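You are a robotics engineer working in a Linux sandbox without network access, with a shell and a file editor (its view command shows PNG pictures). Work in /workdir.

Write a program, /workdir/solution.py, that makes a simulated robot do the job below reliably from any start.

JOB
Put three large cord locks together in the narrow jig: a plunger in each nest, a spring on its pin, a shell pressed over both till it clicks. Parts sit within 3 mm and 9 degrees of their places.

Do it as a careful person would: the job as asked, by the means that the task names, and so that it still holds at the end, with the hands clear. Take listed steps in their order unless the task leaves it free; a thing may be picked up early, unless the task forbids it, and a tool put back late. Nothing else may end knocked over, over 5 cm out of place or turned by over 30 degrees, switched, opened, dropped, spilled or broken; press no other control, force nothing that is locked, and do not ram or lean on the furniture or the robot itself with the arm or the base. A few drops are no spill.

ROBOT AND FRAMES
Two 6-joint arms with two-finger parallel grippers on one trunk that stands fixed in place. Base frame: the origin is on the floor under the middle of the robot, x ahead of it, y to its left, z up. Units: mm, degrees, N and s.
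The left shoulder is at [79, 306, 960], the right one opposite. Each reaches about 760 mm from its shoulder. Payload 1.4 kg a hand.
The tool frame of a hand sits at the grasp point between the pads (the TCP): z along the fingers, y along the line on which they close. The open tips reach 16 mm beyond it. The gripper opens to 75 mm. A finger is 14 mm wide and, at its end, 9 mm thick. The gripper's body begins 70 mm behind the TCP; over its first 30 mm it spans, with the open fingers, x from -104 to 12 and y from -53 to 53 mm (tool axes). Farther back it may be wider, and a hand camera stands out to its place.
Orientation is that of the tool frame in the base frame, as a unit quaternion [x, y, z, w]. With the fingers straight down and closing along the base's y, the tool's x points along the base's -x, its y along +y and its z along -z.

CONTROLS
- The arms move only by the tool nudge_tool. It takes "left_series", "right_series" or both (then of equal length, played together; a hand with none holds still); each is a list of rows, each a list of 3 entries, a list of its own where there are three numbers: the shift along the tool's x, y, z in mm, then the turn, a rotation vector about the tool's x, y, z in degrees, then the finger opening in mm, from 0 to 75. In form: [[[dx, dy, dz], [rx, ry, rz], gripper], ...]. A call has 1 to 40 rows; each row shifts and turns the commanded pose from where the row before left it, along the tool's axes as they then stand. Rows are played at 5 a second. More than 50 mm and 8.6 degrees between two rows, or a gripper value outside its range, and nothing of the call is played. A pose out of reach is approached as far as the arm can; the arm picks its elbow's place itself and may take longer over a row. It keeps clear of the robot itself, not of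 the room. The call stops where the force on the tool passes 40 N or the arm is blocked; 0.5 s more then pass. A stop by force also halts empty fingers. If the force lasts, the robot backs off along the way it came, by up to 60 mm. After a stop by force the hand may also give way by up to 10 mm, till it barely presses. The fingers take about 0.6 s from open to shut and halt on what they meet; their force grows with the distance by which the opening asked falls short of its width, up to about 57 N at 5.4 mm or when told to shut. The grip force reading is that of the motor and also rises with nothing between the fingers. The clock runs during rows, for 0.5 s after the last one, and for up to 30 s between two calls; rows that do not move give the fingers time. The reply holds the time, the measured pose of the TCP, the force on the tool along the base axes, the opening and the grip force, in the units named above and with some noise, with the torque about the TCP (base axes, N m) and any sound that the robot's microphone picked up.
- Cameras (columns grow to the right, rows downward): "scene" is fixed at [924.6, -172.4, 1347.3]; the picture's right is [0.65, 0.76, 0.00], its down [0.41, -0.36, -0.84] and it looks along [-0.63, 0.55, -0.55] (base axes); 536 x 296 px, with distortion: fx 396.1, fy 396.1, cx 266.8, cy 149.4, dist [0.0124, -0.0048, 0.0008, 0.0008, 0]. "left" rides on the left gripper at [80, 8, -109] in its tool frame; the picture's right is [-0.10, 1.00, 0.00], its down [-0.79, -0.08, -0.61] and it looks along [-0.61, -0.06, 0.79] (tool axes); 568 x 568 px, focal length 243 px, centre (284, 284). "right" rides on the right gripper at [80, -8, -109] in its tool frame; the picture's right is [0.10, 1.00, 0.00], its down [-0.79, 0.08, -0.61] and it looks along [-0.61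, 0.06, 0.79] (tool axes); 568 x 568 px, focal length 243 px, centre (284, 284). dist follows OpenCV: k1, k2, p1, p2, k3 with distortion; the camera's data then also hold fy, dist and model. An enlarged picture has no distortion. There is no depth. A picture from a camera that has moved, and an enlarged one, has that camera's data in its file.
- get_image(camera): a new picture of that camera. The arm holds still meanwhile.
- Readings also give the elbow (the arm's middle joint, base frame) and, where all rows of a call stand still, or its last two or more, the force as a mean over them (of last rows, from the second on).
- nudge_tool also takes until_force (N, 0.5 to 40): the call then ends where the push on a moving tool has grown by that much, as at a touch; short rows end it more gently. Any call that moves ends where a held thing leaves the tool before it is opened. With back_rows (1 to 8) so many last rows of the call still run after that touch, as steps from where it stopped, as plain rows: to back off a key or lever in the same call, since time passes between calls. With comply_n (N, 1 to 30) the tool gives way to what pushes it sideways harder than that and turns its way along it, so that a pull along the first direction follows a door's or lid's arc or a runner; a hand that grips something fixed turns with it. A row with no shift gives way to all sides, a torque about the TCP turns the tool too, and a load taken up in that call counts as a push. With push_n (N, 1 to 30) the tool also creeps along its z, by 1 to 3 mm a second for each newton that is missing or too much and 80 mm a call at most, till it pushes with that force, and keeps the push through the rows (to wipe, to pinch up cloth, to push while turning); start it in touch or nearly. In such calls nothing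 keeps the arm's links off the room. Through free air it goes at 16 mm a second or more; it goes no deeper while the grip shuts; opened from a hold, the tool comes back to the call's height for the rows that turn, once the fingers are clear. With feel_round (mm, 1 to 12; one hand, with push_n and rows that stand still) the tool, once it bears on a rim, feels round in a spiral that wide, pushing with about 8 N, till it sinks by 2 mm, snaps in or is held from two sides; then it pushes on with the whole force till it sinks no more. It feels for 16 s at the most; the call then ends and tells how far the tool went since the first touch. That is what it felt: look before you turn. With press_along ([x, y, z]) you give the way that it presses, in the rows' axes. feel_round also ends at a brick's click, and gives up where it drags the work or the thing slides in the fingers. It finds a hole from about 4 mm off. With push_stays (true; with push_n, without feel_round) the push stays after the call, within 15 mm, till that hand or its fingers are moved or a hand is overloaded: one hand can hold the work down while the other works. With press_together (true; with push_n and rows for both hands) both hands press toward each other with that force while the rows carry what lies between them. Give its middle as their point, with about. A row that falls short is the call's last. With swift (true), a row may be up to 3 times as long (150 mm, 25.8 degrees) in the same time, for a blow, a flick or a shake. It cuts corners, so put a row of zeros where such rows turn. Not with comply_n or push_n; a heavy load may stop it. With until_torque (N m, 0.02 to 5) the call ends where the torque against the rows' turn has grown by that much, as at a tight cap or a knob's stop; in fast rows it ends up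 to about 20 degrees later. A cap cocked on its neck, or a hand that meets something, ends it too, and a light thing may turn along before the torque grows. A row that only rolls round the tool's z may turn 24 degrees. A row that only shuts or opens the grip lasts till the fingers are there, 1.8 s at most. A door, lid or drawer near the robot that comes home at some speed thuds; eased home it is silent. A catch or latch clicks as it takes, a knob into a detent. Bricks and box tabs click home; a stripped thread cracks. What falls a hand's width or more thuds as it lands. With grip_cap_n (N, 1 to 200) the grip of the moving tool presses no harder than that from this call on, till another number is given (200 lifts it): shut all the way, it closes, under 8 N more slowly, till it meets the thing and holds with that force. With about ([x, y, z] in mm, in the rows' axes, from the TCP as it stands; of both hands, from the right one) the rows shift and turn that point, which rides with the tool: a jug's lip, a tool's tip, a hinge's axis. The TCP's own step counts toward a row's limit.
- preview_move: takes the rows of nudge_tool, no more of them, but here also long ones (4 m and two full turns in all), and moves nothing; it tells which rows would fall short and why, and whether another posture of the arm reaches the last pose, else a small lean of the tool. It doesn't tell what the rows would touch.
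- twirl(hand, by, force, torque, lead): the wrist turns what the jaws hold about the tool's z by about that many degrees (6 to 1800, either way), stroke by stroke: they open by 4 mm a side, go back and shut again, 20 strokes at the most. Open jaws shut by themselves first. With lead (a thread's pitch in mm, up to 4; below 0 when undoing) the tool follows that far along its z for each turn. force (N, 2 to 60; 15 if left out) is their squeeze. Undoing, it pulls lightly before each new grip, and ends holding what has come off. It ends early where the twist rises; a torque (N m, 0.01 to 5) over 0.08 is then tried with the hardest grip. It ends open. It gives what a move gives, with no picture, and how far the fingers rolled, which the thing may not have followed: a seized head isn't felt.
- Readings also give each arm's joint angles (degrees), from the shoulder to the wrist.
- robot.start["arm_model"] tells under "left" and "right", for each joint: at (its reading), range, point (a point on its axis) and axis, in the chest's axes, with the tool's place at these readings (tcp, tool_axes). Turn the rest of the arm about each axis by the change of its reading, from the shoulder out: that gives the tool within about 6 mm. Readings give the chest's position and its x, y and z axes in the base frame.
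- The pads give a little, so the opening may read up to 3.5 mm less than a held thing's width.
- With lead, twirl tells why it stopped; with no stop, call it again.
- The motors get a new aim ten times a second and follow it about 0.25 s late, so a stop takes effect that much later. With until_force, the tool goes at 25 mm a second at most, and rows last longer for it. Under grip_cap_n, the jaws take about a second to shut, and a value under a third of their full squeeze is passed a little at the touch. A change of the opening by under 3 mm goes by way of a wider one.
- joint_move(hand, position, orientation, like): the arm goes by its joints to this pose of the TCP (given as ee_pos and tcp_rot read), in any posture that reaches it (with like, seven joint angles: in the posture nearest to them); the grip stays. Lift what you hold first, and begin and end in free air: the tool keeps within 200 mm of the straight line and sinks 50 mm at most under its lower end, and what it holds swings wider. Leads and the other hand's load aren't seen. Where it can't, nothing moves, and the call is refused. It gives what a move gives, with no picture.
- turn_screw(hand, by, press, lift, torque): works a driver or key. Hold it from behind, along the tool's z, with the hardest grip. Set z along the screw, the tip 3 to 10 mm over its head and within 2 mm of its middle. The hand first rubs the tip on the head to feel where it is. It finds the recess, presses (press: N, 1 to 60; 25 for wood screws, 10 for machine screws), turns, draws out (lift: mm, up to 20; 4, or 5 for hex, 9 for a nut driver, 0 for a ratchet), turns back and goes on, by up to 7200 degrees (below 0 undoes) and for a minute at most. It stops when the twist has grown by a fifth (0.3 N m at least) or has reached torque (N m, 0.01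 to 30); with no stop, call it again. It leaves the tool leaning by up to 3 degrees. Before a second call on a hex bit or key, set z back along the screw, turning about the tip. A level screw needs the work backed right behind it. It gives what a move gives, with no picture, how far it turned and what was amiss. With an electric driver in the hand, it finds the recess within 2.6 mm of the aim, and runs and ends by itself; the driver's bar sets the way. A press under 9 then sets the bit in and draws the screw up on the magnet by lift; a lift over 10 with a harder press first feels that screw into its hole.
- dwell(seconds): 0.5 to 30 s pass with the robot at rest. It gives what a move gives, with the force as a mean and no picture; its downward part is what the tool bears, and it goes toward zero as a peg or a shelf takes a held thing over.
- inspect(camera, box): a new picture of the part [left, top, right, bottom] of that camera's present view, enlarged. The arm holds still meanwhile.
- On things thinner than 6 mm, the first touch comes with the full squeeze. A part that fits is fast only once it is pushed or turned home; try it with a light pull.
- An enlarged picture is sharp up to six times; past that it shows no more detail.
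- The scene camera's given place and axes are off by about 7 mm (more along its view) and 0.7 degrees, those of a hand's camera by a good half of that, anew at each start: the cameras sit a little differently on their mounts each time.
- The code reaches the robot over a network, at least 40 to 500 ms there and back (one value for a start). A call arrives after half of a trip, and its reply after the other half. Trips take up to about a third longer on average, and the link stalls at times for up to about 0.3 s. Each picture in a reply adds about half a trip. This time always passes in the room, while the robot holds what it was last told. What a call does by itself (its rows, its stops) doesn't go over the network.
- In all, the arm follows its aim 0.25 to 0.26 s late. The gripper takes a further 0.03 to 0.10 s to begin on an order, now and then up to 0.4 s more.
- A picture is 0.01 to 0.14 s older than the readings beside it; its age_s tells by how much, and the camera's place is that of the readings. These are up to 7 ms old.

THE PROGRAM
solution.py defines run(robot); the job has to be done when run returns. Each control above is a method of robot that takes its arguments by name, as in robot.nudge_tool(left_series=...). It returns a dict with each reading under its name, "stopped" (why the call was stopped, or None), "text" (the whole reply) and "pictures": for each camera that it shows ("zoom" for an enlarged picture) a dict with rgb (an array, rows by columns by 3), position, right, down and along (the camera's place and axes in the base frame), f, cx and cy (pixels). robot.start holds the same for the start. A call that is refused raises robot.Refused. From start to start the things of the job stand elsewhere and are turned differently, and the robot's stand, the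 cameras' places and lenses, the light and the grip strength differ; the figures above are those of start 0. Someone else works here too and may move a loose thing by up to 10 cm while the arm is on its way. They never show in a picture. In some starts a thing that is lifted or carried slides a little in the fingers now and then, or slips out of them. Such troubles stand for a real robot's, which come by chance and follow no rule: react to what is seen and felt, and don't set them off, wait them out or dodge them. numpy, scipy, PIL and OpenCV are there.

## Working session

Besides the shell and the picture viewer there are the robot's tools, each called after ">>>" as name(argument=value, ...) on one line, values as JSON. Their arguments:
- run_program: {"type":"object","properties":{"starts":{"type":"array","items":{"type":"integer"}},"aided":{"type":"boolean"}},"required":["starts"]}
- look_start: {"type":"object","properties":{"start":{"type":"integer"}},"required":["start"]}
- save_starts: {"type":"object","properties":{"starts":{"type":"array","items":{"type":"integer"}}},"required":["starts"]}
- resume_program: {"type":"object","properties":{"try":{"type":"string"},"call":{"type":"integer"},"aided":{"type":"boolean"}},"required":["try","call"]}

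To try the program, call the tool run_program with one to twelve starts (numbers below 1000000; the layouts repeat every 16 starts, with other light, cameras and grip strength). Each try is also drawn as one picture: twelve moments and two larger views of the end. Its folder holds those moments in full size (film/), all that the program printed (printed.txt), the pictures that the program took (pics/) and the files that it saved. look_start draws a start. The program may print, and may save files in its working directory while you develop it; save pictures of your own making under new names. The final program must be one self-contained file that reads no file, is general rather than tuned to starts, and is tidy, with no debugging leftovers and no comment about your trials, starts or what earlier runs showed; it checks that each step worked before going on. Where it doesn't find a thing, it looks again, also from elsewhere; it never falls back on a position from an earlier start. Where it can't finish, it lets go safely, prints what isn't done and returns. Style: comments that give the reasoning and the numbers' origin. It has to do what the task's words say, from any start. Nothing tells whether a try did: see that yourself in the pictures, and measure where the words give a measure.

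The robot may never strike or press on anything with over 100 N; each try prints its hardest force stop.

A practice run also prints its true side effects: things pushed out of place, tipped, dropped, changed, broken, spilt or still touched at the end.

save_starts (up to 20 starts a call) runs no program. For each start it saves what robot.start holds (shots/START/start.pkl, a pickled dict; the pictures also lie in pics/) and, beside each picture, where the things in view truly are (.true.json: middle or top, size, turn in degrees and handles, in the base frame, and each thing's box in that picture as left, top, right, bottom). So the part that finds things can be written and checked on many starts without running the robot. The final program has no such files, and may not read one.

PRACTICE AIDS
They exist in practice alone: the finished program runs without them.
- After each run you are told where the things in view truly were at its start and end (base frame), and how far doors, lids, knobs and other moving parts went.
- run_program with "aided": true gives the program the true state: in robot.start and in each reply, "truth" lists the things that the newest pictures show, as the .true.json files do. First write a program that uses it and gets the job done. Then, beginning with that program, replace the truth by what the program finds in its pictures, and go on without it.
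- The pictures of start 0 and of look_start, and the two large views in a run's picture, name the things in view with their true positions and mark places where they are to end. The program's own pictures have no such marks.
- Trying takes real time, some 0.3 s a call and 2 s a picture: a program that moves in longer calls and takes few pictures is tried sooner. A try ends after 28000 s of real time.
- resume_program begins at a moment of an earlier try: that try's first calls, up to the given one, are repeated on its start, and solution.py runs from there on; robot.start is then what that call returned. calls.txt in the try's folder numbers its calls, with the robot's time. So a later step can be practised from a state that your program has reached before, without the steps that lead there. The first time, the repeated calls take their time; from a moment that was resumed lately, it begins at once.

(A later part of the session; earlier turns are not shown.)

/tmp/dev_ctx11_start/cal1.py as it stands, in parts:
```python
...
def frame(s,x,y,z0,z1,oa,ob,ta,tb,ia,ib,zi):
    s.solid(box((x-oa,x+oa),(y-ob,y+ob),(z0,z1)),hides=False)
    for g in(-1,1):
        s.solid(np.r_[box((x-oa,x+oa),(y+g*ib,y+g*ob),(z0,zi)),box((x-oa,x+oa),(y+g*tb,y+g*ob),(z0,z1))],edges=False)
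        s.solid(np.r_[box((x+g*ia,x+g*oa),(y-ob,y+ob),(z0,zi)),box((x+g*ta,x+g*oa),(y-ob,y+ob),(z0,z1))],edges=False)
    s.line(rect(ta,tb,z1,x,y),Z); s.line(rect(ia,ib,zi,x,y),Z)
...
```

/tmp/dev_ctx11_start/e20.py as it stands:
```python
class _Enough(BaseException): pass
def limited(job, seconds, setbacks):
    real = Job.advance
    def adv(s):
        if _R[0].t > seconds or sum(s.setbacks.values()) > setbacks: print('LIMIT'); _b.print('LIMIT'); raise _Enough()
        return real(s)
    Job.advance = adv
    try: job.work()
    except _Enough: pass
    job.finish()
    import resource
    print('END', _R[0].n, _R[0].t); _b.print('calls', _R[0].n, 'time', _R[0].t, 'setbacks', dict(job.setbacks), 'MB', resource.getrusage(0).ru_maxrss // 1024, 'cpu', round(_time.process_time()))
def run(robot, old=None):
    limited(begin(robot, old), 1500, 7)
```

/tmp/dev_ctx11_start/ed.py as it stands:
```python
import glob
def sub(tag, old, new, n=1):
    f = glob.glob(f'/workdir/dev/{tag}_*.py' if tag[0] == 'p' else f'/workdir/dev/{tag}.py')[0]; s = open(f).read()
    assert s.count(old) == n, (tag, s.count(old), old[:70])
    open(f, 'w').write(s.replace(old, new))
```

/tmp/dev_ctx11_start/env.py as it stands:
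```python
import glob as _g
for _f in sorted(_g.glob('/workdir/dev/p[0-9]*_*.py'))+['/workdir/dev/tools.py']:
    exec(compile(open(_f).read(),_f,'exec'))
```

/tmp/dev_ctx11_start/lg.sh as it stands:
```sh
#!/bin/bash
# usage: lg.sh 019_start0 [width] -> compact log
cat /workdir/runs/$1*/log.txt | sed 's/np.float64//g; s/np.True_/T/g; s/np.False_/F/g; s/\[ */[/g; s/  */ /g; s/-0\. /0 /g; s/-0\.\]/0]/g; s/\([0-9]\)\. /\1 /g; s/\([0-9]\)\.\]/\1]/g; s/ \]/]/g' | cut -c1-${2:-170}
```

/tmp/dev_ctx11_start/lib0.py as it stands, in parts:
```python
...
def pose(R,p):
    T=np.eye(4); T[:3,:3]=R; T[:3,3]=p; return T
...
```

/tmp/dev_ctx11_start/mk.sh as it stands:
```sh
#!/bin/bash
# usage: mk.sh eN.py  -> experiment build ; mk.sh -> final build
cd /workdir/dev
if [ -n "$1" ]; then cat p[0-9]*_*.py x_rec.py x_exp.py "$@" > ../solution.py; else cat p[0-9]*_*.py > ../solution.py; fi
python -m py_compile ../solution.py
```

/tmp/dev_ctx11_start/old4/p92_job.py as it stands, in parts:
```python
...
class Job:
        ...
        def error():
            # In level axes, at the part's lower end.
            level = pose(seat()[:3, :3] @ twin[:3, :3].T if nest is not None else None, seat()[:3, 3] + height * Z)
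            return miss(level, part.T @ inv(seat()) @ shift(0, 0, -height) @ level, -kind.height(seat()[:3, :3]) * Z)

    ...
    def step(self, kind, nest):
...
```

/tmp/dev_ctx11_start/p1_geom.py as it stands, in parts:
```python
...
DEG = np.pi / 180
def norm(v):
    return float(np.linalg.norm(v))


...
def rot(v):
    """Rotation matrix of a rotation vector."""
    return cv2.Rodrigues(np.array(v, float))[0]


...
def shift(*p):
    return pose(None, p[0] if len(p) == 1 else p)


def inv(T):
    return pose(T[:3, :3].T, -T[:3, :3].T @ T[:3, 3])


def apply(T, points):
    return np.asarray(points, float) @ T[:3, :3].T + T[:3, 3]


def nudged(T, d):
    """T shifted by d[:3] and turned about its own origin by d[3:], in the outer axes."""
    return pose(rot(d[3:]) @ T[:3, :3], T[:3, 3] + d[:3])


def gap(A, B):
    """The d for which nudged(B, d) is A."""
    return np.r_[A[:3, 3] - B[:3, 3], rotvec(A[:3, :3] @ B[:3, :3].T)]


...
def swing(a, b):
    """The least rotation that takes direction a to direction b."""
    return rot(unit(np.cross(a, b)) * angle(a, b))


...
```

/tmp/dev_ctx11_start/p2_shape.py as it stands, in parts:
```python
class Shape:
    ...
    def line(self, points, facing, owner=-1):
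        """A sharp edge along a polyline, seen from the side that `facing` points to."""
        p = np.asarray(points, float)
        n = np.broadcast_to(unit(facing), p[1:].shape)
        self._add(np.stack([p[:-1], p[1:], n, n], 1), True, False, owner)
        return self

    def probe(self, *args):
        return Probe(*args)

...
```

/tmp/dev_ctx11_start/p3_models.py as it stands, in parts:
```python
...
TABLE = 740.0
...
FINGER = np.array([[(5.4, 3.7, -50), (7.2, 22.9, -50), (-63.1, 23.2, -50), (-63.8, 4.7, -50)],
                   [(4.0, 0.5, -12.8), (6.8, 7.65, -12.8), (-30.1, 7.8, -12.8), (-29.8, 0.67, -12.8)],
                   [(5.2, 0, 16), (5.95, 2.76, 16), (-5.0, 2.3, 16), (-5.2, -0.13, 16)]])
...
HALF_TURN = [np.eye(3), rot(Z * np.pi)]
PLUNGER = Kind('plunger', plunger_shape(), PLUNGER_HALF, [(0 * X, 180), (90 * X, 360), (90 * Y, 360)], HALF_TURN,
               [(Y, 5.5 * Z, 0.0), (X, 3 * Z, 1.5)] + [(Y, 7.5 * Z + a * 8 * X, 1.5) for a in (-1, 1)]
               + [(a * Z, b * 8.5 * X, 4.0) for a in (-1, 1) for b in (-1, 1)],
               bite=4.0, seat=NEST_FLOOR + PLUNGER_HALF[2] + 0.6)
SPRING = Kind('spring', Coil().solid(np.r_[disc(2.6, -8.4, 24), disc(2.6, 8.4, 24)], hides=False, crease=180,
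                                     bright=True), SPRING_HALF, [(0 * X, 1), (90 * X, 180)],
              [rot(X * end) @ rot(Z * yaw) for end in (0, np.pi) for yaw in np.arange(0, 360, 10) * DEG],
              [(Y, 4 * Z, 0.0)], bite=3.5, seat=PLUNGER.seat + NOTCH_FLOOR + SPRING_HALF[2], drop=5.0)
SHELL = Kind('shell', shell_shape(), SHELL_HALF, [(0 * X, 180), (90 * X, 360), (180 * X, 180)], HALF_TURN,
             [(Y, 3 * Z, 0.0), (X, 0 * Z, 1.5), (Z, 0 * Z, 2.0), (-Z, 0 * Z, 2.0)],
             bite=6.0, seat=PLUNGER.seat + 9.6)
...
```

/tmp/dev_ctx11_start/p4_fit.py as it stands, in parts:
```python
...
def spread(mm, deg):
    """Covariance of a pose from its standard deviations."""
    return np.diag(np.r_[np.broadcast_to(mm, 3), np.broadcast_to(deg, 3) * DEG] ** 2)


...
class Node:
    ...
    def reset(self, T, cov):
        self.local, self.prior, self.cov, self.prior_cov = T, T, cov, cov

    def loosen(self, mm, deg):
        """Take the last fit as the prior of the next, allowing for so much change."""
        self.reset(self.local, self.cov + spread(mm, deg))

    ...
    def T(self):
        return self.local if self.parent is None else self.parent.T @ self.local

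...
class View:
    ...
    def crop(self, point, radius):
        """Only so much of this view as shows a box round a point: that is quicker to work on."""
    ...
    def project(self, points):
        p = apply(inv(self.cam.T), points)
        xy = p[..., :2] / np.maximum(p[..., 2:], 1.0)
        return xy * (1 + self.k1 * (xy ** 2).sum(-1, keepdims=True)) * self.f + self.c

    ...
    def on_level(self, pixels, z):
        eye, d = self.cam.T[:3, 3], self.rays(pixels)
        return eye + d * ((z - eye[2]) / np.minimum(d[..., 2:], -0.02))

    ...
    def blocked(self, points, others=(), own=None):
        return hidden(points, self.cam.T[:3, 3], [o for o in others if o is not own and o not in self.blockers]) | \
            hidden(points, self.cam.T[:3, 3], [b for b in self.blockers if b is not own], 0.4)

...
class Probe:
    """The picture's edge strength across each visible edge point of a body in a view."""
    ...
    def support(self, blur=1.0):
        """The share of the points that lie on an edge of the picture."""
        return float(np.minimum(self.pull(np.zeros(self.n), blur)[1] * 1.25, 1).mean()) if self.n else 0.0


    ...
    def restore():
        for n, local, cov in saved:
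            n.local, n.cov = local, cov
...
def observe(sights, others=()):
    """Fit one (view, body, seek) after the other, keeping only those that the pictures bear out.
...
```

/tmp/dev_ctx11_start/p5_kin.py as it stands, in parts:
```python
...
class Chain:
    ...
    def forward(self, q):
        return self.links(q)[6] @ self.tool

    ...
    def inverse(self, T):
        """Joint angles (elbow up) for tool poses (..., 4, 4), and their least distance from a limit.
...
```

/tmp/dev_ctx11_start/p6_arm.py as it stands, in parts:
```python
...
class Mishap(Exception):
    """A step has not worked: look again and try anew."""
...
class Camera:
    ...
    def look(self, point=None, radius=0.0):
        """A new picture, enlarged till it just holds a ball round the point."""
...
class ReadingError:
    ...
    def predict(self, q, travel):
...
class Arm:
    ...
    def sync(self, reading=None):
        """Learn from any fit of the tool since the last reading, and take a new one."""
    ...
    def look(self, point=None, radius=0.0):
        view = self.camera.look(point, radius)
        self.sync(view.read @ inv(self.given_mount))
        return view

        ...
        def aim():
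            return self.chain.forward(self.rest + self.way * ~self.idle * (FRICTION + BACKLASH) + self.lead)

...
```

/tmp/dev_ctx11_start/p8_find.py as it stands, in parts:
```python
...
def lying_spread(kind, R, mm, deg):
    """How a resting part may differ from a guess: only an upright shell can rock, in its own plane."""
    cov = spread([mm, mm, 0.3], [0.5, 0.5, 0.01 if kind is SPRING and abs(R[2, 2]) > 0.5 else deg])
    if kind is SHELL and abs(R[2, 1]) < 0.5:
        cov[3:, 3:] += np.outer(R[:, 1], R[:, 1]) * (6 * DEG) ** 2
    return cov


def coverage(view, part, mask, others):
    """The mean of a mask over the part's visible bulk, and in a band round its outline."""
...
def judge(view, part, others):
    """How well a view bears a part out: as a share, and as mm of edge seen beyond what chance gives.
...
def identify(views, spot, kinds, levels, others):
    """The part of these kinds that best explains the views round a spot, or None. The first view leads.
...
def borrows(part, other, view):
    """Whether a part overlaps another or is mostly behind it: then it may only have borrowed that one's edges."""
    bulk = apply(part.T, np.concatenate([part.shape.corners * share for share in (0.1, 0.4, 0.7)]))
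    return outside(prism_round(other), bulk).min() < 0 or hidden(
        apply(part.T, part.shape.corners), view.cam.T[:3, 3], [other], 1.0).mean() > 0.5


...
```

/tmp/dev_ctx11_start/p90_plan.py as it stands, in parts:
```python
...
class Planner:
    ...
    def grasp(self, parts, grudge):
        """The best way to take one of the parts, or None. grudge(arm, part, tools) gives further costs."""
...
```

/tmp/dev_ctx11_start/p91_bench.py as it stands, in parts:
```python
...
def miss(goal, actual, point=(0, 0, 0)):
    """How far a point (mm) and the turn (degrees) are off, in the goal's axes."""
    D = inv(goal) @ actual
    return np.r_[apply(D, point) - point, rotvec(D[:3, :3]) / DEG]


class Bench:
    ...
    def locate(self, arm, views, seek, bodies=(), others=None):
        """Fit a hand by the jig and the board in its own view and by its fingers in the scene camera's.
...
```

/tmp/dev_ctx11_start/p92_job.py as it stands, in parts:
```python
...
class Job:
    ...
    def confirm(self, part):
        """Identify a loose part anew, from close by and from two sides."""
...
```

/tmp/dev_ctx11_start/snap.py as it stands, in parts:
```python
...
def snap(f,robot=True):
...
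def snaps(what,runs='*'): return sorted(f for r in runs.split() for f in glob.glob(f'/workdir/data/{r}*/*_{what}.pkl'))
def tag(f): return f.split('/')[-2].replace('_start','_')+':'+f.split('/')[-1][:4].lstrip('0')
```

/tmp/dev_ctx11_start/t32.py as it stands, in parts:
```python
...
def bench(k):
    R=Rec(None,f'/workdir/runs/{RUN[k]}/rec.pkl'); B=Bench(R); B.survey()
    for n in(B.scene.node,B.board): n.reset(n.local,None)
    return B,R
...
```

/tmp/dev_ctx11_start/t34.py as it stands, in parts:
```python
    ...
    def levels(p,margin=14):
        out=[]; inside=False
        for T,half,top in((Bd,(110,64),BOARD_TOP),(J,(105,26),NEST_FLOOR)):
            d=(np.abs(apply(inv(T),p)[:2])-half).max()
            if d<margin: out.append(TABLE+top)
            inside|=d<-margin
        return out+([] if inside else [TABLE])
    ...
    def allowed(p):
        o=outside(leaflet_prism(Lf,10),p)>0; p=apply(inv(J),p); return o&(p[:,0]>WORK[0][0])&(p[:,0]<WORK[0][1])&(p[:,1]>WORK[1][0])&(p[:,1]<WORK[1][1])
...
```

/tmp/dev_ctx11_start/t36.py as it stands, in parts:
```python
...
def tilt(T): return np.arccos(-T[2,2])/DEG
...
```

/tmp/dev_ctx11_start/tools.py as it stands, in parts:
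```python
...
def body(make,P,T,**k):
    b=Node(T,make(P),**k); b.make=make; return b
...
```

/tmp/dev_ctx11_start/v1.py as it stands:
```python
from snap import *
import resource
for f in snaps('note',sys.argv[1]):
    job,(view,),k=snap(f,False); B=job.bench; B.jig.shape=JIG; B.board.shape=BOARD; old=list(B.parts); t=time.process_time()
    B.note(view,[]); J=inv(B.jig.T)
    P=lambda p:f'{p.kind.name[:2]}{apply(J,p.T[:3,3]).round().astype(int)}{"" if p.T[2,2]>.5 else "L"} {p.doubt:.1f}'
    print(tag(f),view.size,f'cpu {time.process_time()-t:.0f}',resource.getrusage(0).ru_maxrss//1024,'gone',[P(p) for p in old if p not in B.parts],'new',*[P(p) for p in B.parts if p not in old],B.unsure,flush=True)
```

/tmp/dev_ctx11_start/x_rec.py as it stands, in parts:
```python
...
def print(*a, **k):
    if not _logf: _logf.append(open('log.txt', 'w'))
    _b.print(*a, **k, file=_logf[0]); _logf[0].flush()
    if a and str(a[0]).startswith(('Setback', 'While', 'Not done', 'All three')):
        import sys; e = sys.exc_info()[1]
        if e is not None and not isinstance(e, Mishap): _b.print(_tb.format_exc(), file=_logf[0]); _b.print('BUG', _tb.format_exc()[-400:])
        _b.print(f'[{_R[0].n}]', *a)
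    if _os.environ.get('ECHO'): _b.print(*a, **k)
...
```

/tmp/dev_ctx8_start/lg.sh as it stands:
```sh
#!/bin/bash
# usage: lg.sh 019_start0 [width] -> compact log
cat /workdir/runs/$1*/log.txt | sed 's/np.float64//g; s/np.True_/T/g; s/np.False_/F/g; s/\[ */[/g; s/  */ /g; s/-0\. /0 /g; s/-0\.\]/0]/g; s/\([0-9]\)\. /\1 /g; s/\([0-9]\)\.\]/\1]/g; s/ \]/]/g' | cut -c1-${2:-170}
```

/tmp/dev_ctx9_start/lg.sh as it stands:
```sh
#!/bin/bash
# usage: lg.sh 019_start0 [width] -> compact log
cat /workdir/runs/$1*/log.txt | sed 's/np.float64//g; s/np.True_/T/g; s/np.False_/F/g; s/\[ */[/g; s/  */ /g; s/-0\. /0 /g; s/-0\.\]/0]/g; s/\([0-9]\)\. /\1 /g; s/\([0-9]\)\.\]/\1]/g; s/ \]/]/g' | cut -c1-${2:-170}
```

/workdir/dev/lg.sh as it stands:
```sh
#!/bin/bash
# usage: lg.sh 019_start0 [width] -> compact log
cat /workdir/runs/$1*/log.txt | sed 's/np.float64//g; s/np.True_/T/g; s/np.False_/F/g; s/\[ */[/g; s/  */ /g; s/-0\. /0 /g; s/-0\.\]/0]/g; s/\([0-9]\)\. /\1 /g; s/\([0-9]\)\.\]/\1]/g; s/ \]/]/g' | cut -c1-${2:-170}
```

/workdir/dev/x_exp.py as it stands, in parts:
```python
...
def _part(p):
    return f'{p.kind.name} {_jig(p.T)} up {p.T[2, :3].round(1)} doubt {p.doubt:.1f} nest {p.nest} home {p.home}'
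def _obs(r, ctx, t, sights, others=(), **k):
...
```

```bash
cd /workdir/dev; cat > /tmp/e1.py <<'EOF'
from ed import sub
# 1. guards
sub('p6', '''    def joints(self, goal):
        """The joint readings at which the tool truly has this pose."""
        q = self.chain.inverse(nudged(goal, -self.offset))[0]
        far = norm(gap(goal, self.tool.T)[:3])
        return self.chain.inverse(nudged(goal, -self.error.predict(q, self.travel + far)[0]))[0]
''', '''    def solve(self, goal):
        """The joint readings at which the tool truly has this pose, and how far they are from a limit."""
        q = self.chain.inverse(nudged(goal, -self.offset))[0]
        far = norm(gap(goal, self.tool.T)[:3])
        q, room = self.chain.inverse(nudged(goal, -self.error.predict(q, self.travel + far)[0]))
        return q, min(room, q[2] - STRETCHED)

    def joints(self, goal):
        q, room = self.solve(goal)
        if room < 0:
            raise Mishap(f'the {self.hand} arm does not reach there')
        return q
''')
sub('p6', '''# A load of so many N is a touch''', '''# With the elbow straighter than this, a millimetre more of reach takes over a degree.
STRETCHED = 20 * DEG
# A load of so many N is a touch''')
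sub('p6', '''        step = gap(b, a)
        count = int(max(norm(step[:3]) / pace''', '''        step = gap(b, a)
        # This is for fine work: nothing checks the way for obstacles.
        if norm(step[:2]) > 40 or norm(step[3:]) > 25 * DEG:
            raise Mishap(f'the {self.hand} hand is too far from where it should be')
        count = int(max(norm(step[:3]) / pace''')
sub('p6', '''        target, q = apply(self.chain.forward(q), point), np.where(kept, self.rest, q)
''', '''        target = apply(self.chain.forward(q), point)
        first = q = np.where(kept, self.rest, q)
''')
sub('p6', '''rcond=None)[0]
        return q
''', '''rcond=None)[0]
        if np.abs(q - first).max() > 8 * DEG:
            raise Mishap(f'the {self.hand} hand is turned too far from how it should be')
        return q
''')
sub('p92', '''        goal = tools[np.where(arm.chain.inverse(tools)[1] > 2 * DEG, clear, -99).argmax()]
''', '''        goal = tools[np.where([arm.solve(T)[1] > 2 * DEG for T in tools], clear, -99).argmax()]
''')
# 2. spring hold
sub('p92', '''    def watch(self, bodies, shaken=False):
''', '''    def expect(self, body, shaken):
        """Allow for how a body may have moved since the last look."""
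        if body is self.held and self.hold is not None:
            # Between the fingers too little of it shows to tell its tilt. It only slides along itself.
            cov = spread(0.05, 0.1)
            cov[:3, :3] += np.outer(self.hold[:3, 2], self.hold[:3, 2]) * 2 ** 2
            body.reset(self.hold @ shift(0, 0, miss(self.hold, body.local)[2]), cov)
        elif body is self.held:
            # It may slide and turn between the pads, but hardly any other way.
            body.loosen(np.array([0.4, 0.03, 0.4]) * (1 + shaken), np.array([0.1, 1.5, 0.1]) * (1 + shaken))
        else:
            body.loosen([0.15, 0.15, 0.03], [0.3, 0.3, 0.01 if body.kind is SPRING else 0.5])

    def watch(self, bodies, shaken=False):
''')
sub('p92', '''            if body is held and held.kind is SPRING and self.hold is not None:
                # Between the fingers too little of it shows to tell its tilt. It only slides along itself.
                cov = spread(0.05, 0.1)
                cov[:3, :3] += np.outer(self.hold[:3, 2], self.hold[:3, 2]) * 2 ** 2
                held.reset(self.hold @ shift(0, 0, miss(self.hold, held.local)[2]), cov)
            elif body is held:
                # It may slide and turn between the pads, but hardly any other way.
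                body.loosen(np.array([0.4, 0.03, 0.4]) * (1 + shaken), np.array([0.1, 1.5, 0.1]) * (1 + shaken))
            else:
                body.loosen([0.15, 0.15, 0.03], [0.3, 0.3, 0.01 if body.kind is SPRING else 0.5])
        seen = bench.locate(arm, views, 2 + 2 * shaken, bodies)
        if held and (support''', '''            self.expect(body, shaken)
        seen = bench.locate(arm, views, 2 + 2 * shaken, bodies)
        if held in bodies and (support''')
sub('p92', '''                    self.hold = None
                seen = bench.locate(arm, views, 0, bodies)
''', '''                    self.hold = None
                self.expect(held, False)
                seen = bench.locate(arm, views, 0, bodies)
''')
sub('p92', '''        self.hold = None                      # where that part was when the fingers shut, if it has kept to that
''', '''        self.hold = None                      # where a standing spring was when the fingers shut on it
''')
sub('p92', '''        part.parent, self.held, self.offers = arm.tool, part, 0
''', '''        self.hold = before if kind is SPRING and abs(part.T[2, 2]) > 0.5 and not grasp.rough else None
        part.parent, self.held, self.offers = arm.tool, part, 0
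''')
sub('p92', '''        self.hold = None if grasp.rough else before
''', '')
sub('p92', '''            view = self.watch([part] if stage else [*below, part], stage is None)
''', '''            # In the plunger's notch a spring is too well hidden to be fitted.
            view = self.watch([part] * (part.kind is not SPRING) if stage else [*below, part], stage is None)
''')
# 3. one-sided
sub('p92', '''            return np.abs(miss(frame, arm.tool.T @ inv(aim(height)) @ frame) / limits).max() < 1
''', '''            actual = arm.tool.T @ inv(aim(height)) @ frame
            if height < top:
                # What has come down a little too far was at least not blocked.
                actual[2, 3] = max(actual[2, 3], frame[2, 3])
            return np.abs(miss(frame, actual) / limits).max() < 1
''')
sub('p92', '''        slack, play = 1.5 if kind is SPRING else 2.0, (arm.opening - grasp.span) / 2
        stages = [(depth + 2, (2.5, max(play - 2, 1), 2.5, 4, 5, 4)), (0, (slack, 1.8, 1.5, 3, 4, 3))]
''', '''        slack, play = 1.8 if kind is SPRING else 2.2, (arm.opening - grasp.span) / 2
        stages = [(depth + 2, (2.5, max(play - 2, 1), 2.5, 4, 5, 4)), (0, (slack, 1.8, 2.0, 3, 4, 3))]
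''')
# 4. whiteness
sub('p8', '''        share = probe.support(max(1.0, 0.17 * scale)) * min(coverage(view, part, view.white, others)[0] / 0.2, 1)
''', '''        share = probe.support(max(1.0, 0.17 * scale))
''')
sub('p8', '''            if part and allowed(part.T[None, :3, 3])[0] and not any(borrows(part, p, view) for p in (*known, *found)):
                found.append(part)
''', '''            if (part and allowed(part.T[None, :3, 3])[0] and not any(borrows(part, p, view) for p in (*known, *found))
                    and (part.kind is SPRING or coverage(view, part, view.white, others)[0] > 0.13)):
                found.append(part)
''')
sub('p8', '''            spot = view.on_level(pixel, TABLE + 12)
            part = identify([view.crop(spot, 38)], spot, kinds, levels, [*furniture, *known, *found])
''', '''            spot, others = view.on_level(pixel, TABLE + 12), [*furniture, *known, *found]
            part = identify([view.crop(spot, 38)], spot, kinds, levels, others)
''')
# 5. identify
sub('p8', '''def identify(views, spot, kinds, levels, others):
''', '''def identify(views, spot, kinds, levels, others, hint=None):
''')
sub('p8', '''a part may rest on near a point.
    """''', '''a part may rest on near a point.
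    `hint` is the part that was last known to be there.
    """''')
sub('p8', '''    for kind, score, R, middle in guesses:
        for level in levels(spot, 18) if score > 0.5 * max(g[1] for g in guesses) else ():
''', '''    guesses = [g for g in guesses if g[1] > 0.5 * max(g[1] for g in guesses)]
    if hint:
        plumb = hint.T[:3, np.abs(hint.T[2, :3]).argmax()]
        guesses.append((hint.kind, 1, swing(plumb, Z * np.sign(plumb[2])) @ hint.T[:3, :3], view.project(spot)))
    for kind, _, R, middle in guesses:
        for level in levels(spot, 18):
''')
sub('p8', '''            shares, lengths = zip(*(judge(v, part, others) for v in views))
            restore()
            # Most parts stand upright: it takes 6 mm more of edge to believe otherwise.
            evidence = sum(lengths) - 6 * (R[2, 2] < 0.5)
            if (shares[0] or 0) > 0.66 and evidence > most:
                best, most, part.doubt = part, evidence, 12 * max(0.9 - shares[0], 0)
''', '''            # A shell's outline is the same either way up: only its mouth and its slits tell.
            for trial in [part, part.turned(Y * np.pi)] if kind is SHELL else [part]:
                shares, lengths = zip(*(judge(v, trial, others) for v in views))
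                # Most parts stand upright: it takes 6 mm more of edge to believe otherwise.
                evidence = sum(lengths) - 6 * (trial.T[2, 2] < 0.5)
                if (shares[0] or 0) > 0.66 and evidence > most:
                    best, most, trial.doubt = trial, evidence, 12 * max(0.9 - shares[0], 0)
            restore()
''')
sub('p8', '''        self.doubt = 0.0                      # a cost that lets other parts go first
''', '''        self.doubt = 0.0                      # a cost that lets other parts go first

    def turned(self, by):
        """A copy, turned about its own axes."""
        part = copy.copy(self)
        part.local, part.prior = self.local @ pose(rot(by)), self.prior @ pose(rot(by))
        return part
''')
sub('p3', '''[(0 * X, 180), (90 * X, 360), (180 * X, 180)], HALF_TURN''', '''[(0 * X, 180), (90 * X, 360)], HALF_TURN''')
sub('p90', '''np.arange(0, span * (rest[2, 2] > -0.5), 22.5 * DEG)''', '''np.arange(0, span, 22.5 * DEG)''')
# 6. confirm
sub('p92', '''        bench.locate(arm, views, 4)
        arm.sync()
        shown = [p.n / max(p.whole, 1) for p in (Probe(view, part, bench.things, 2, 3.0) for view in views)]
        if max(shown) < 0.4:
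            raise Mishap(f'the {part.kind.name} is hidden from both cameras')
        bench.parts.remove(part)
        found = identify(views[::1 if shown[0] > 0.7 * shown[1] else -1], part.T[:3, 3],
                         [SPRING] if part.kind is SPRING else [PLUNGER, SHELL], bench.levels, bench.things)
''', '''        bench.locate(arm, views, 4)
        arm.sync()
        shown = [p.n / max(p.whole, 1) for p in (Probe(view, part, bench.things, 2, 3.0) for view in views)]
        if max(shown) < 0.4:
            # So little of it can only tell whether it is still as it was.
            part.reset(part.T, lying_spread(part.kind, part.T[:3, :3], 1.5, 4))
            if max(support or 0 for support in observe([(view, part, 2) for view in views], bench.things)) < 0.7:
                raise Mishap(f'the {part.kind.name} is hidden from both cameras')
            return part
        bench.parts.remove(part)
        found = identify(views[::1 if shown[0] > 0.7 * shown[1] else -1], part.T[:3, 3],
                         [SPRING] if part.kind is SPRING else [PLUNGER, SHELL], bench.levels, bench.things, part)
''')
# 7. hand shape
sub('p3', '''    shape.least = 0.75
    for side in (-1, 1):
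        # The pad is black, so its borders show well.
        for corner, facing in ((0, X), (3, -X)):
            shape.line((FINGER[:, corner] + Y * width / 2) * [1, side, 1], facing - side * Y)
''', '''    shape.least = 0.7
    for side in (-1, 1):
''')
sub('e20', '1500, 7', '2300, 12')
EOF
python /tmp/e1.py && ./mk.sh e20.py && cat env.py u1.py v1.py | head -120; ls /workdir/data/028_start20 | sed 's/^[0-9]*_//' | sort | uniq -c
```

```text
      1 139229721485.npy
      1 333497357861.npy
      1 358641370196.npy
      1 590072573925.npy
      1 680264523751.npy
      1 794523563234.npy
      1 959769209290.npy
     16 confirm.pkl
     10 examine.pkl
      1 log.txt
      1 n0025.jpg
      1 n0164.jpg
      1 n0302.jpg
      1 n0727.jpg
      4 note.pkl
      4 review.pkl
    127 watch.pklTraceback (most recent call last):
  File "/tmp/e1.py", line 1, in <module>
    from ed import sub
ModuleNotFoundError: No module named 'ed'
```

```bash
cd /workdir/dev; PYTHONPATH=. python /tmp/e1.py && ./mk.sh e20.py && cat env.py u1.py v1.py | head -120; cat dump.py
```

```text
import glob as _g
for _f in sorted(_g.glob('/workdir/dev/p[0-9]*_*.py'))+['/workdir/dev/tools.py']:
    exec(compile(open(_f).read(),_f,'exec'))
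# finger fits in the scene view: own-only pose vs with fingers
from snap import *
def prep(f):
    job,(bodies,*sh),k=snap(f); B,arm,held=job.bench,job.arm,job.held
    middle=np.mean([apply(arm.tool.T,FINGER_TIP*Z)]+[b.T[:3,3] for b in bodies],0)
    own,scene=arm.look(middle,45),B.scene.look(middle,40)
    return job,B,arm,bodies,own,scene,middle,bool(sh and sh[0])
if __name__=='__main__':
  for f in snaps('watch',sys.argv[1]):
    try: job,B,arm,bodies,own,scene,middle,sh=prep(f)
    except Exception as e: print(tag(f),repr(e)); continue
    tip=lambda:apply(arm.tool.T,FINGER_TIP*Z)
    los=unit(tip()-own.cam.T[:3,3]); t0=tip()
    def sd():
        J=np.c_[np.eye(3),-skew(tip()-arm.tool.T[:3,3])]; return np.sqrt(los@J@arm.tool.cov@J.T@los)
    s0=sd()
    pairs=[(own,b) for b in(B.jig,B.board) if Probe(own,b,B.things,2,3.).n>=10]
    r=observe([(v,b,2) for v,b in pairs],B.things); pairs=[p for p,x in zip(pairs,r) if x]
    t1=tip(); s1=sd(); back=remember([arm.tool]); out=[]
    p=Probe(scene,arm.body,B.things,4,4.); sup0=p.support()
    for seek in(0,2):
        pr=fit(pairs+[(scene,arm.body)],B.things,step=4.,seek=seek); out.append(f'{(tip()-t1)@los:5.1f}/{norm(tip()-t1):.1f} s{pr[-1].support()*100:.0f}'); back()
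    print(tag(f),arm.hand[0],'held' if job.held else 'free',bodies[-1].kind.name[:2],f'sd {s0:.2f} own{len(pairs)} {(t1-t0)@los:5.1f} sd {s1:.2f} n{p.n} s{sup0*100:.0f} |',' | '.join(out))
from snap import *
import resource
for f in snaps('note',sys.argv[1]):
    job,(view,),k=snap(f,False); B=job.bench; B.jig.shape=JIG; B.board.shape=BOARD; old=list(B.parts); t=time.process_time()
    B.note(view,[]); J=inv(B.jig.T)
    P=lambda p:f'{p.kind.name[:2]}{apply(J,p.T[:3,3]).round().astype(int)}{"" if p.T[2,2]>.5 else "L"} {p.doubt:.1f}'
    print(tag(f),view.size,f'cpu {time.process_time()-t:.0f}',resource.getrusage(0).ru_maxrss//1024,'gone',[P(p) for p in old if p not in B.parts],'new',*[P(p) for p in B.parts if p not in old],B.unsure,flush=True)
# usage: dump.py <run>  -> /workdir/data/<run>/NNNN_what.pkl : snapshots of the job before note / watch / confirm / examine
import sys,os,glob,pickle,types,numpy as np
name=sys.argv[1]; run=glob.glob(f'/workdir/runs/{name}*')[0]; out=f'/workdir/data/{name}'; os.makedirs(out,exist_ok=True); os.chdir(out)
M=sys.modules['sol']=types.ModuleType('sol'); G=M.__dict__; exec(open(run+'/solution.py').read(),G)
G['shot']=lambda *a:None
H={}; exec(open('/workdir/dev/x_rec.py').read().split('def showgap')[0],H); G['Rec']=H['Rec']
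hs=G['hand_shape']
def hand_shape(w): s=hs(w); s.width=w; return s
G['hand_shape']=hand_shape
saved={}
named={id(G[k]):k for k in('JIG','JIG_PLAIN','BOARD','LEAFLET','PLUNGER','SPRING','SHELL')}; named.update({id(G[k].shape):k+'.shape' for k in('PLUNGER','SPRING','SHELL')})
class P(pickle.Pickler):
    def persistent_id(s,o):
        if id(o) in named: return named[id(o)]
        if isinstance(o,H['Rec']): return 'ROBOT'
        if isinstance(o,M.Planner): return 'None'
        if isinstance(o,M.Shape) and hasattr(o,'width'): return f'hand_shape({float(o.width)})'
        if isinstance(o,np.ndarray) and o.dtype==np.uint8 and o.ndim==3:
            key=str(hash(o[::7,::7].tobytes())%10**12)
            if key not in saved: saved[key]=1; np.save(key+'.npy',o)
            return f'np.load("{out}/{key}.npy")'
M.View.__getstate__=lambda s:{k:v for k,v in s.__dict__.items() if k not in('tone','grey','white','fields','redrawn')} if DUMP[0] else s.__dict__
M.ReadingError.__getstate__=lambda s:dict(s.__dict__,solver=None)
DUMP=[0]
def hook(cls,what):
    f=getattr(cls,what)
    def w(s,*a,**k):
        DUMP[0]=1; n=G['_R'][0].n
        with open(f'{n:04d}_{what}.pkl','wb') as o: P(o).dump((G['_J'][0],a,k))
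        DUMP[0]=0
        return f(s,*a,**k)
    setattr(cls,what,w)
for c,w in((M.Bench,'note'),(M.Bench,'review'),(M.Job,'watch'),(M.Job,'confirm'),(M.Bench,'examine')): hook(c,w)
try: G['run'](None,run+'/rec.pkl')
except SystemExit as e: print(e)
print(name,'done',G['_R'][0].n)
```

```bash
cd /workdir/dev; export OMP_NUM_THREADS=1; cat > v3.py <<'EOF'
from snap import *
for f in snaps('confirm',sys.argv[1]):
    job,(part,),k=snap(f); B=job.bench; t=time.process_time(); J=inv(B.jig.T); T0=part.T
    try:
        p=job.confirm(part); print(tag(f),part.kind.name,'->',p.kind.name,'same' if p is part else '',apply(J,p.T[:3,3]).round(1),'up',p.T[2,:3].round(2),f'doubt {p.doubt:.1f}','moved',gap(p.T,T0)[:3].round(1),f'cpu {time.process_time()-t:.0f}',flush=True)
    except Exception as e: print(tag(f),part.kind.name,repr(e),flush=True)
EOF
sed -i 's/job,(view,),k=snap/job,(view,*_),k=snap/' v1.py
(timeout 500 python v3.py 028_start20 > /tmp/a.txt 2>&1; timeout 200 python v1.py 028_start20 >> /tmp/a.txt 2>&1) & (timeout 500 python v3.py 028_start22 > /tmp/b.txt 2>&1; timeout 200 python v1.py 028_start22 >> /tmp/b.txt 2>&1); wait; cat /tmp/a.txt /tmp/b.txt; ./lg.sh 028_start20 150 | awk '/FETCH spring 2|FETCH spring 1/{p=1} p' | grep -v "^ fix" | sed -n 1,10p
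```

```text
028_20:29 plunger -> plunger  [ -64.1 -237.4   11.6] up [ 0. -0.  1.] doubt 0.0 moved [-0.1  0.1  0.2] cpu 3
028_20:72 spring -> spring  [ -10.6 -281.     8.7] up [-0.  0.  1.] doubt 0.0 moved [ 0.2 -0.   0.3] cpu 2
028_20:166 spring -> spring  [ -98.3 -259.9    3. ] up [0. 1. 0.] doubt 0.0 moved [-3.1  5.3 -5.4] cpu 2
028_20:173 spring -> spring  [-245.5 -163.1    8.4] up [-0.  0.  1.] doubt 0.0 moved [ 0.1 -0.4  0. ] cpu 2
028_20:207 shell -> shell  [-125.2  -29.3   13.4] up [0.13 0.   0.99] doubt 0.0 moved [-0.1  1.3 -0.6] cpu 3
028_20:255 plunger -> plunger  [153.6 -94.1  11.3] up [-0.  0.  1.] doubt 0.0 moved [-0.2 -0.  -0.1] cpu 2
028_20:282 plunger -> plunger  [  11.3 -258.3   12.3] up [-0.  0.  1.] doubt 0.0 moved [-0.   0.6 -0.3] cpu 2
028_20:304 plunger -> plunger  [  10.7 -258.2   12. ] up [-0.    0.01  1.  ] doubt 0.0 moved [-0.3  0.2  0.6] cpu 2
028_20:346 spring -> spring  [  90.3 -163.9   17.3] up [0. 0. 1.] doubt 0.0 moved [-0.3  0.2 -0.1] cpu 3
028_20:405 shell -> shell  [-151.8 -206.9   14.5] up [ 0.11 -0.    0.99] doubt 0.0 moved [ 0.2 -0.5  0.5] cpu 3
028_20:436 shell -> shell  [-201.  -198.2   14. ] up [-0.11  0.    0.99] doubt 0.0 moved [0.1 1.7 0.3] cpu 2
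028_20:440 shell -> shell  [-201.1 -198.2   14. ] up [-0.11  0.    0.99] doubt 0.0 moved [-0.1  0.  -0. ] cpu 3
028_20:486 plunger -> plunger  [-235.3  -77.7    3.3] up [-0.    1.    0.01] doubt 0.0 moved [ 0.2 -0.5  0.2] cpu 2
028_20:531 spring -> spring  [ -98.8 -259.6    2.3] up [-0.  1.  0.] doubt 0.0 moved [-0.2  0.4 -0.6] cpu 2
028_20:657 shell -> shell  [  97.  -241.4   14.9] up [0.09 0.   1.  ] doubt 0.0 moved [-0.  -0.4  0.8] cpu 3
028_20:664 shell -> shell  [  96.8 -241.1   14.5] up [-0.12 -0.    0.99] doubt 0.0 moved [ 0.1  0.1 -0.2] cpu 3
028_20:25 [1578 1128] cpu 18 169 gone [] new sh[  97 -241   14] 0.0 sh[-152 -207   14] 0.0 sh[-124  -30   14] 0.0 pl[154 -94  11] 0.2 pl[ -64 -237   11] 0.0 pl[-74 -37  11] 0.0 sp[ -11 -281    8] 0.0 sp[  91 -164   17] 0.0 sp[-246 -163    8] 0.0 set()
028_20:164 [1578 1128] cpu 13 169 gone ['pl[-74 -37  11] 0.0', 'sp[-109 -258    9] 0.0'] new pl[-236  -77    3]L 0.0 sp[ -92 -261    8] 0.0 set()
028_20:302 [1578 1128] cpu 11 169 gone [] new pl[  11 -258   11] 3.0 set()
028_20:727 [1578 1128] cpu 14 169 gone [] new set()
028_22:31 plunger -> plunger  [-180.4  -41.    11.2] up [-0.  0.  1.] doubt 0.0 moved [ 0.   0.2 -0.2] cpu 2
028_22:62 spring -> spring  [-116.8 -287.8    8.6] up [0. 0. 1.] doubt 0.0 moved [ 0.  -0.2  0.2] cpu 2
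028_22:108 shell -> shell  [  51.4 -156.1   23.3] up [-0.12 -0.    0.99] doubt 0.0 moved [ 0.1 -0.3  0.2] cpu 3
028_22:132 shell -> shell  [ -5.4 -49.7  13.8] up [0.09 0.01 1.  ] doubt 0.0 moved [-0.   0.  -0.3] cpu 3
028_22:166 shell -> shell  [  -3.4 -260.6   14.4] up [-0.1  -0.01  0.99] doubt 0.0 moved [ 1.2 -0.8 -0.2] cpu 2
028_22:174 shell -> shell  [  -3.4 -260.5   14.5] up [ 0.12 -0.    0.99] doubt 0.0 moved [0.  0.  0.1] cpu 2
028_22:221 plunger -> plunger  [ -43.4 -188.7   20.8] up [0. 0. 1.] doubt 0.0 moved [ 0.2 -0.4  0.4] cpu 3
028_22:257 spring -> spring  [-149.   -64.3    8. ] up [-0. -0.  1.] doubt 0.0 moved [-0.1  0.8 -0.4] cpu 2
028_22:295 shell -> shell  [  51.5 -156.2   23.2] up [-0.12  0.    0.99] doubt 0.0 moved [ 0.2 -0.4  0.2] cpu 2
028_22:323 shell -> shell  [  -4.9 -258.7   14.1] up [-0.11  0.    0.99] doubt 0.0 moved [-0.9  1.7 -0.4] cpu 2
028_22:331 shell -> shell  [  -4.9 -258.6   14.1] up [-0.11  0.    0.99] doubt 0.0 moved [ 0.  0. -0.] cpu 2
028_22:375 plunger -> plunger  [184.6 -99.6  11.3] up [ 0. -0.  1.] doubt 0.0 moved [-0.2  0.3 -0.1] cpu 2
028_22:405 plunger -> plunger  [-110.1 -261.3   11.8] up [ 0. -0.  1.] doubt 0.0 moved [ 0.2  0.  -0.4] cpu 3
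028_22:412 plunger -> plunger  [-109.9 -261.3   11.9] up [-0. -0.  1.] doubt 0.0 moved [ 0.1 -0.2  0.2] cpu 3
028_22:442 spring -> spring  [ -76.4 -172.6   17.2] up [-0.  0.  1.] doubt 0.0 moved [-0.1  0.1 -0.2] cpu 3
028_22:497 shell -> shell same [-77.5 -60.    6.3] up [0. 1. 0.] doubt 0.0 moved [-0.3  0.2 -0.2] cpu 2
028_22:504 shell -> shell same [-77.5 -60.    6.3] up [0. 1. 0.] doubt 0.0 moved [-0.3  0.2 -0.2] cpu 2
028_22:513 shell -> shell  [-77.5 -59.9   6.2] up [-0.  1.  0.] doubt 0.0 moved [-0.1  0.3 -0.3] cpu 5
028_22:540 shell -> shell  [  -6.8 -259.8    7. ] up [ 0.  1. -0.] doubt 0.0 moved [-0.5  0.3 -0.7] cpu 3
028_22:548 shell -> shell  [  -7.  -259.9    6.7] up [ 0.  1. -0.] doubt 0.0 moved [-0.2  0.1 -0.3] cpu 3
028_22:27 [1578 1236] cpu 23 169 gone [] new sh[  51 -156   23] 0.0 pl[ 185 -100   11] 0.0 sh[ -5 -50  14] 0.0 sh[-77 -60   6]L 0.0 pl[ -44 -189   20] 0.0 pl[-180  -41   11] 0.0 sp[ -76 -173   17] 0.0 sp[-117 -288    8] 0.0 sp[-148  -65    8] 0.0 set()
028_22:130 [1578 1236] cpu 20 171 gone [] new sh[  51 -156   23] 3.0 set()
028_22:647 [1578 1236] cpu 20 179 gone [] new set()
FETCH spring 2 t=116 call 70
 grasp left cost 1.9 (seat 1.1) [-10.7 -281.2 8.4] axis [0.3 0.9 0] tilt 48 rough False stroke None cpu 0
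 obs 76 jigo- brdo95 fngs83 m-0.1-0.0
 obs 76 spo100 sps99 | sp [-1.3 0.7 0.3] [0.1 0 0]
 confirm 76 spring [-10.6 -281 8.7] up [0 0 1] doubt 0.0 nest None home False moved [0.2 0.1 0.3]
 grasp left cost 1.9 (seat 1.1) [-10.6 -281 8.7] axis [0.8 0.6 0] tilt 48 rough False stroke None cpu 0
 obs 81 jigo- brdo- fngs0 sps99 spo100 m-0.1-0.1
 at 14.7 miss [-1.1 -0.7 -0.9 0.1 -0.2 0.5] side -0.7 F3 n1 
 obs 84 jigo- brdo- fngs0 sps98 spo100 m-0.1-0.1
 at 0.0 miss [-0.3 -0.8 -1.1 0.2 0 0.4] side -0.8 F3 n1 
```

```bash
cd /workdir/dev; export OMP_NUM_THREADS=1; ./lg.sh 028_start20 170 | awk '/confirm 535/{p=1} p' | grep -v "^ fix" | sed -n 1,75p; cat > v4.py <<'EOF'
from snap import *
prev=None
for f in snaps('watch','028_start20'):
    n=int(f.split('/')[-1][:4])
    if not 545<n<650: continue
    job,(bodies,*sh),k=snap(f)
    if not job.held: continue
    h=job.held; frozen=h.local
    if len(bodies)==1 and not (sh and sh[0]): continue
    job.hold=None
    if prev is not None: h.reset(*prev)
    else: h.reset(h.local,spread([1,.2,1],[1,3,1]))
    try: job.watch(bodies,*sh)
    except Exception as e: print(tag(f),e); continue
    prev=h.local,h.cov
    ends=lambda T:apply(T,[[0,0,-8.4],[0,0,8.4]]).round(1).tolist()
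    print(tag(f),'frozen',ends(frozen),'free',ends(h.local),np.sqrt(np.diag(h.cov))[:3].round(2),flush=True)
EOF
timeout 500 python v4.py
```

```text
 confirm 535 spring [-98.5 -259.5 2.3] up [0 1 0] doubt 0.0 nest None home False moved [0.1 0.3 -0.5]
 grasp left cost 4.1 (seat 0.0) [-98.5 -259.5 2.3] axis [1 0 0] tilt 45 rough False stroke None cpu 0
 obs 538 jigo- brdo- fngs76 sps100 spo100 m-1.1+0.0
 at 8.9 miss [-2.1 -1.1 0.6 -0.4 -0.2 -0.1] side -1.3 F3 n1 
 obs 542 jigo- brdo- fngs0 sps100 spo100 m-1.1-0.0
 at 8.9 miss [0.7 0.3 -0.7 -0.5 0.2 -0.2] side 0.5 F1 n2 
 obs 545 jigo- brdo- fngs76 sps99 spo100 m-1.1+0.0
 at 0.0 miss [-0.4 0.4 -1.7 -0.6 0.3 0.1] side 0.5 F9 n1 
 BLOCKED
 obs 549 jigo- brdo- fngs75 sps100 spo100 m-1.1-0.0
 at 8.9 miss [1 1.3 0 -0.8 0.1 -0.1] side 1.4 F3 n1 
 obs 552 jigo- brdo- fngs0 sps100 spo100 m-1.1+0.0
 at 8.9 miss [0 -0.6 -0.8 -0.7 0.2 0] side -0.5 F3 n1 
 obs 555 jigo- brdo- fngs79 sps100 spo100 m-1.1-0.0
 at 0.0 miss [-1.1 -0.6 -1 -0.7 0.2 0.1] side -0.6 F6 n1 
 grip 556 0 3.6 
 obs 559 jigo- brdo- fngs87 sps98 spo100 | sp [-2.2 0 2.2] [0 0 0] m-1.0-0.0
 target t=1016 final True [-68.7 -0.3 40.7] up [0 0 -1] tilt 44 cpu 0
 obs 564 jigo94 brdo60 fngs96 pls92 plo96 sps95 spo72 | sp [1.8 0 -1.8] [0 0 0] | tool [-1.2 1.9 -0.6] [-0.4 -0.2 0.1] m-1.3+0.9
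 obs 568 jigo93 brdo0 fngs96 pls92 plo96 sps99 spo73 m-1.2+0.9
 at 12.3 miss [0.8 0.7 1.4 0.3 -0.5 0] side 0.0 F0 n2 
 obs 571 jigo93 brdo0 fngs96 sps93 spo71 m-1.1+0.6
 at 5.0 miss [2.7 0.3 4.1 -0.5 -0.6 0] side -1.5 F3 n1 
 BLOCKED
 obs 575 jigo93 brdo0 fngs97 pls93 plo95 sps100 spo74 m-1.0+0.6
 at 12.3 miss [-0.1 1.2 -1.3 0.1 0.5 0.1] side 1.0 F2 n1 
 obs 582 jigo93 brdo0 fngs97 pls90 plo96 sps97 spo75 m-1.0+0.4
 at 12.3 miss [0 1.2 1.4 0.3 0.3 0.1] side 0.9 F2 n5 
 obs 587 jigo94 brdo0 fngs96 pls90 plo98 sps99 spo76 m-0.9+0.4
 at 12.3 miss [0 1 0.4 0.2 0.4 0.1] side 0.8 F3 n3 
 obs 590 jigo94 brdo0 fngs95 pls90 plo99 sps94 spo76 m-0.9+0.5
 at 12.3 miss [-0.4 0.7 1.1 0.1 0.6 0.1] side 0.8 F2 n1 
 obs 595 jigo93 brdo0 fngs97 pls90 plo98 sps100 spo78 m-0.8+0.4
 at 12.3 miss [-0.1 0.5 -0.3 0.4 0.2 0] side 0.5 F2 n3 
 obs 598 jigo93 brdo0 fngs96 sps95 spo77 m-0.8+0.1
 at 5.0 miss [1.9 0.2 3.8 0 -0.3 0] side -1.0 F4 n1 
 BLOCKED
 obs 603 jigo93 brdo0 fngs96 pls93 plo94 sps93 spo70 m-0.7+0.5
 seek spring 0.72 [-0.5 0 -0.3 -0.3 -3.6 -0.3] cpu 1.2
 at 12.3 miss [-0.3 0.2 -0.2 0.2 0.4 -0.1] side 0.3 F1 n2 
 obs 606 jigo93 brdo0 fngs97 sps96 spo72 m-0.7+0.1
 at 5.0 miss [1.6 0.2 4 -0.2 -0.4 -0.1] side -0.9 F4 n1 
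 BLOCKED
 obs 611 jigo94 brdo0 fngs96 pls91 plo96 sps98 spo68 m-0.7+0.4
 seek spring 0.65 [1.7 -0.3 0.3 0 13.2 0] cpu 1.4
 at 12.3 miss [-0.3 -0.2 -0.8 0.5 0.3 -0.1] side 0.0 F3 n2 
 obs 614 jigo94 brdo0 fngs96 sps93 spo75 m-0.6+0.2
 at 5.0 miss [2.4 -0.1 3.9 0 -0.2 -0.2] side -1.6 F5 n1 
 BLOCKED
 obs 618 jigo94 brdo0 fngs96 pls93 plo93 sps98 spo64 m-0.6+0.4
 seek spring 0.73 [1.3 -0.4 0.1 -1.2 7.4 -1] cpu 1.2
 at 12.3 miss [-0.2 0.9 -0.1 0.7 0.2 -0.2] side 0.9 F2 n1 
 obs 621 jigo93 brdo0 fngs96 pls93 plo94 sps99 spo70 m-0.6+0.3
 at 12.3 miss [0 0.1 -0.6 0.7 0.6 -0.3] side 0.1 F2 n1 
 obs 624 jigo92 brdo0 fngs96 sps95 spo76 m-0.5+0.1
 at 5.0 miss [1.4 -0.3 3.7 0.4 0 -0.4] side -1.1 F4 n1 
 BLOCKED
 obs 628 jigo93 brdo0 fngs95 pls92 plo100 sps100 spo62 | sp [1 0 -1] [0 0 0] m-0.6+0.3
 seek spring 0.73 [0.1 0.3 0.1 0.8 -6 0.9] cpu 1.2
 at 12.3 miss [-0.1 1.7 1.5 0.6 0.5 0.1] side 1.3 F2 n1 
 obs 631 jigo93 brdo0 fngs96 pls93 plo98 sps98 spo74 m-0.6+0.4
 at 12.3 miss [-0.4 0.8 0.2 0.4 0.8 0.1] side 0.8 F2 n1 
 obs 634 jigo93 brdo0 fngs97 pls93 plo97 sps95 spo72 | sp [-0.8 0 0.8] [0 0 0] m-0.7+0.4
 at 12.3 miss [0 0.2 -1.2 0.5 0.7 0] side 0.2 F3 n1 
 obs 637 jigo94 brdo0 fngs97 sps97 spo79 m-0.6+0.1
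 at 5.0 miss [1.7 -0.3 3.9 -0.1 0 0] side -1.3 F4 n1 
 BLOCKED
 obs 642 jigo93 brdo0 fngs97 pls92 plo99 sps97 spo60 m-0.6+0.3
 seek spring 0.72 [1.7 -0.5 0.3 -0.9 13.3 -0.6] cpu 1.3
 at 12.3 miss [0.5 -0.1 -0.4 0.5 0.5 -0.2] side -0.4 F3 n2 
 obs 645 jigo93 brdo0 fngs94 sps88 spo79 m-0.5+0.3
 at 5.0 miss [0.7 -0.1 0.9 0.4 0.7 -0.2] side -0.5 F2 n1 
 grip 646 12.7 12.6 
 obs 649 jigo91 brdo0 fngs95 m-0.6-0.1
 seek shell 0.58 [4.6 1.2 -12.8 -1.5 8 -1] cpu 0.6
028_20:557 frozen [[7.6, 0.0, 12.5], [-4.3, -0.0, 24.4]] free [[7.1, 0.0, 11.6], [-4.9, -0.0, 23.3]] [0.43 0.13 0.54]
028_20:562 frozen [[5.4, -0.0, 14.7], [-6.5, -0.0, 26.5]] free [[7.1, -0.2, 12.2], [-5.3, 0.1, 23.5]] [0.4  0.12 0.35]
028_20:566 frozen [[7.2, -0.0, 12.9], [-4.7, -0.0, 24.8]] free [[7.2, -0.2, 12.6], [-5.6, 0.2, 23.5]] [0.35 0.1  0.3 ]
028_20:573 frozen [[7.1, -0.0, 13.0], [-4.8, -0.0, 24.8]] free [[7.3, -0.2, 13.1], [-5.6, 0.2, 23.8]] [0.34 0.1  0.3 ]
028_20:580 frozen [[7.2, 0.0, 13.0], [-4.7, 0.0, 24.8]] free [[7.4, -0.2, 12.9], [-5.4, 0.2, 23.7]] [0.32 0.09 0.3 ]
028_20:585 frozen [[7.7, -0.0, 12.4], [-4.2, -0.0, 24.3]] free [[7.4, -0.2, 12.8], [-5.2, 0.2, 23.9]] [0.3  0.08 0.29]
028_20:588 frozen [[7.4, -0.0, 12.7], [-4.5, -0.0, 24.6]] free [[7.3, -0.2, 12.6], [-5.2, 0.2, 23.8]] [0.3  0.08 0.3 ]
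028_20:593 frozen [[7.5, -0.0, 12.7], [-4.4, -0.0, 24.5]] free [[7.3, -0.3, 12.8], [-5.2, 0.2, 24.1]] [0.28 0.08 0.29]
028_20:601 frozen [[7.0, -0.0, 13.1], [-4.9, -0.0, 24.9]] free [[7.3, -0.2, 12.9], [-5.3, 0.2, 24.0]] [0.31 0.08 0.31]
028_20:609 frozen [[7.2, -0.0, 13.0], [-4.8, -0.0, 24.8]] free [[7.3, -0.3, 13.0], [-5.1, 0.2, 24.4]] [0.32 0.08 0.32]
028_20:616 frozen [[7.0, -0.0, 13.1], [-4.9, -0.0, 25.0]] free [[7.1, -0.3, 13.2], [-5.3, 0.2, 24.4]] [0.33 0.08 0.32]
028_20:619 frozen [[6.9, -0.0, 13.2], [-5.0, -0.0, 25.0]] free [[6.9, -0.3, 13.3], [-5.6, 0.2, 24.5]] [0.3  0.08 0.31]
028_20:626 frozen [[6.9, -0.0, 13.3], [-5.0, -0.0, 25.1]] free [[7.4, -0.2, 13.2], [-5.4, 0.3, 24.0]] [0.33 0.08 0.29]
028_20:629 frozen [[7.9, 0.0, 12.3], [-4.0, 0.0, 24.1]] free [[7.8, -0.1, 13.4], [-5.4, 0.3, 23.8]] [0.31 0.07 0.29]
028_20:632 frozen [[8.2, 0.0, 11.9], [-3.7, 0.0, 23.8]] free [[7.6, -0.1, 13.6], [-5.6, 0.3, 23.8]] [0.31 0.07 0.29]
028_20:640 frozen [[7.0, -0.0, 13.1], [-4.9, -0.0, 24.9]] free [[7.1, -0.1, 13.2], [-6.1, 0.3, 23.6]] [0.33 0.07 0.3 ]
```

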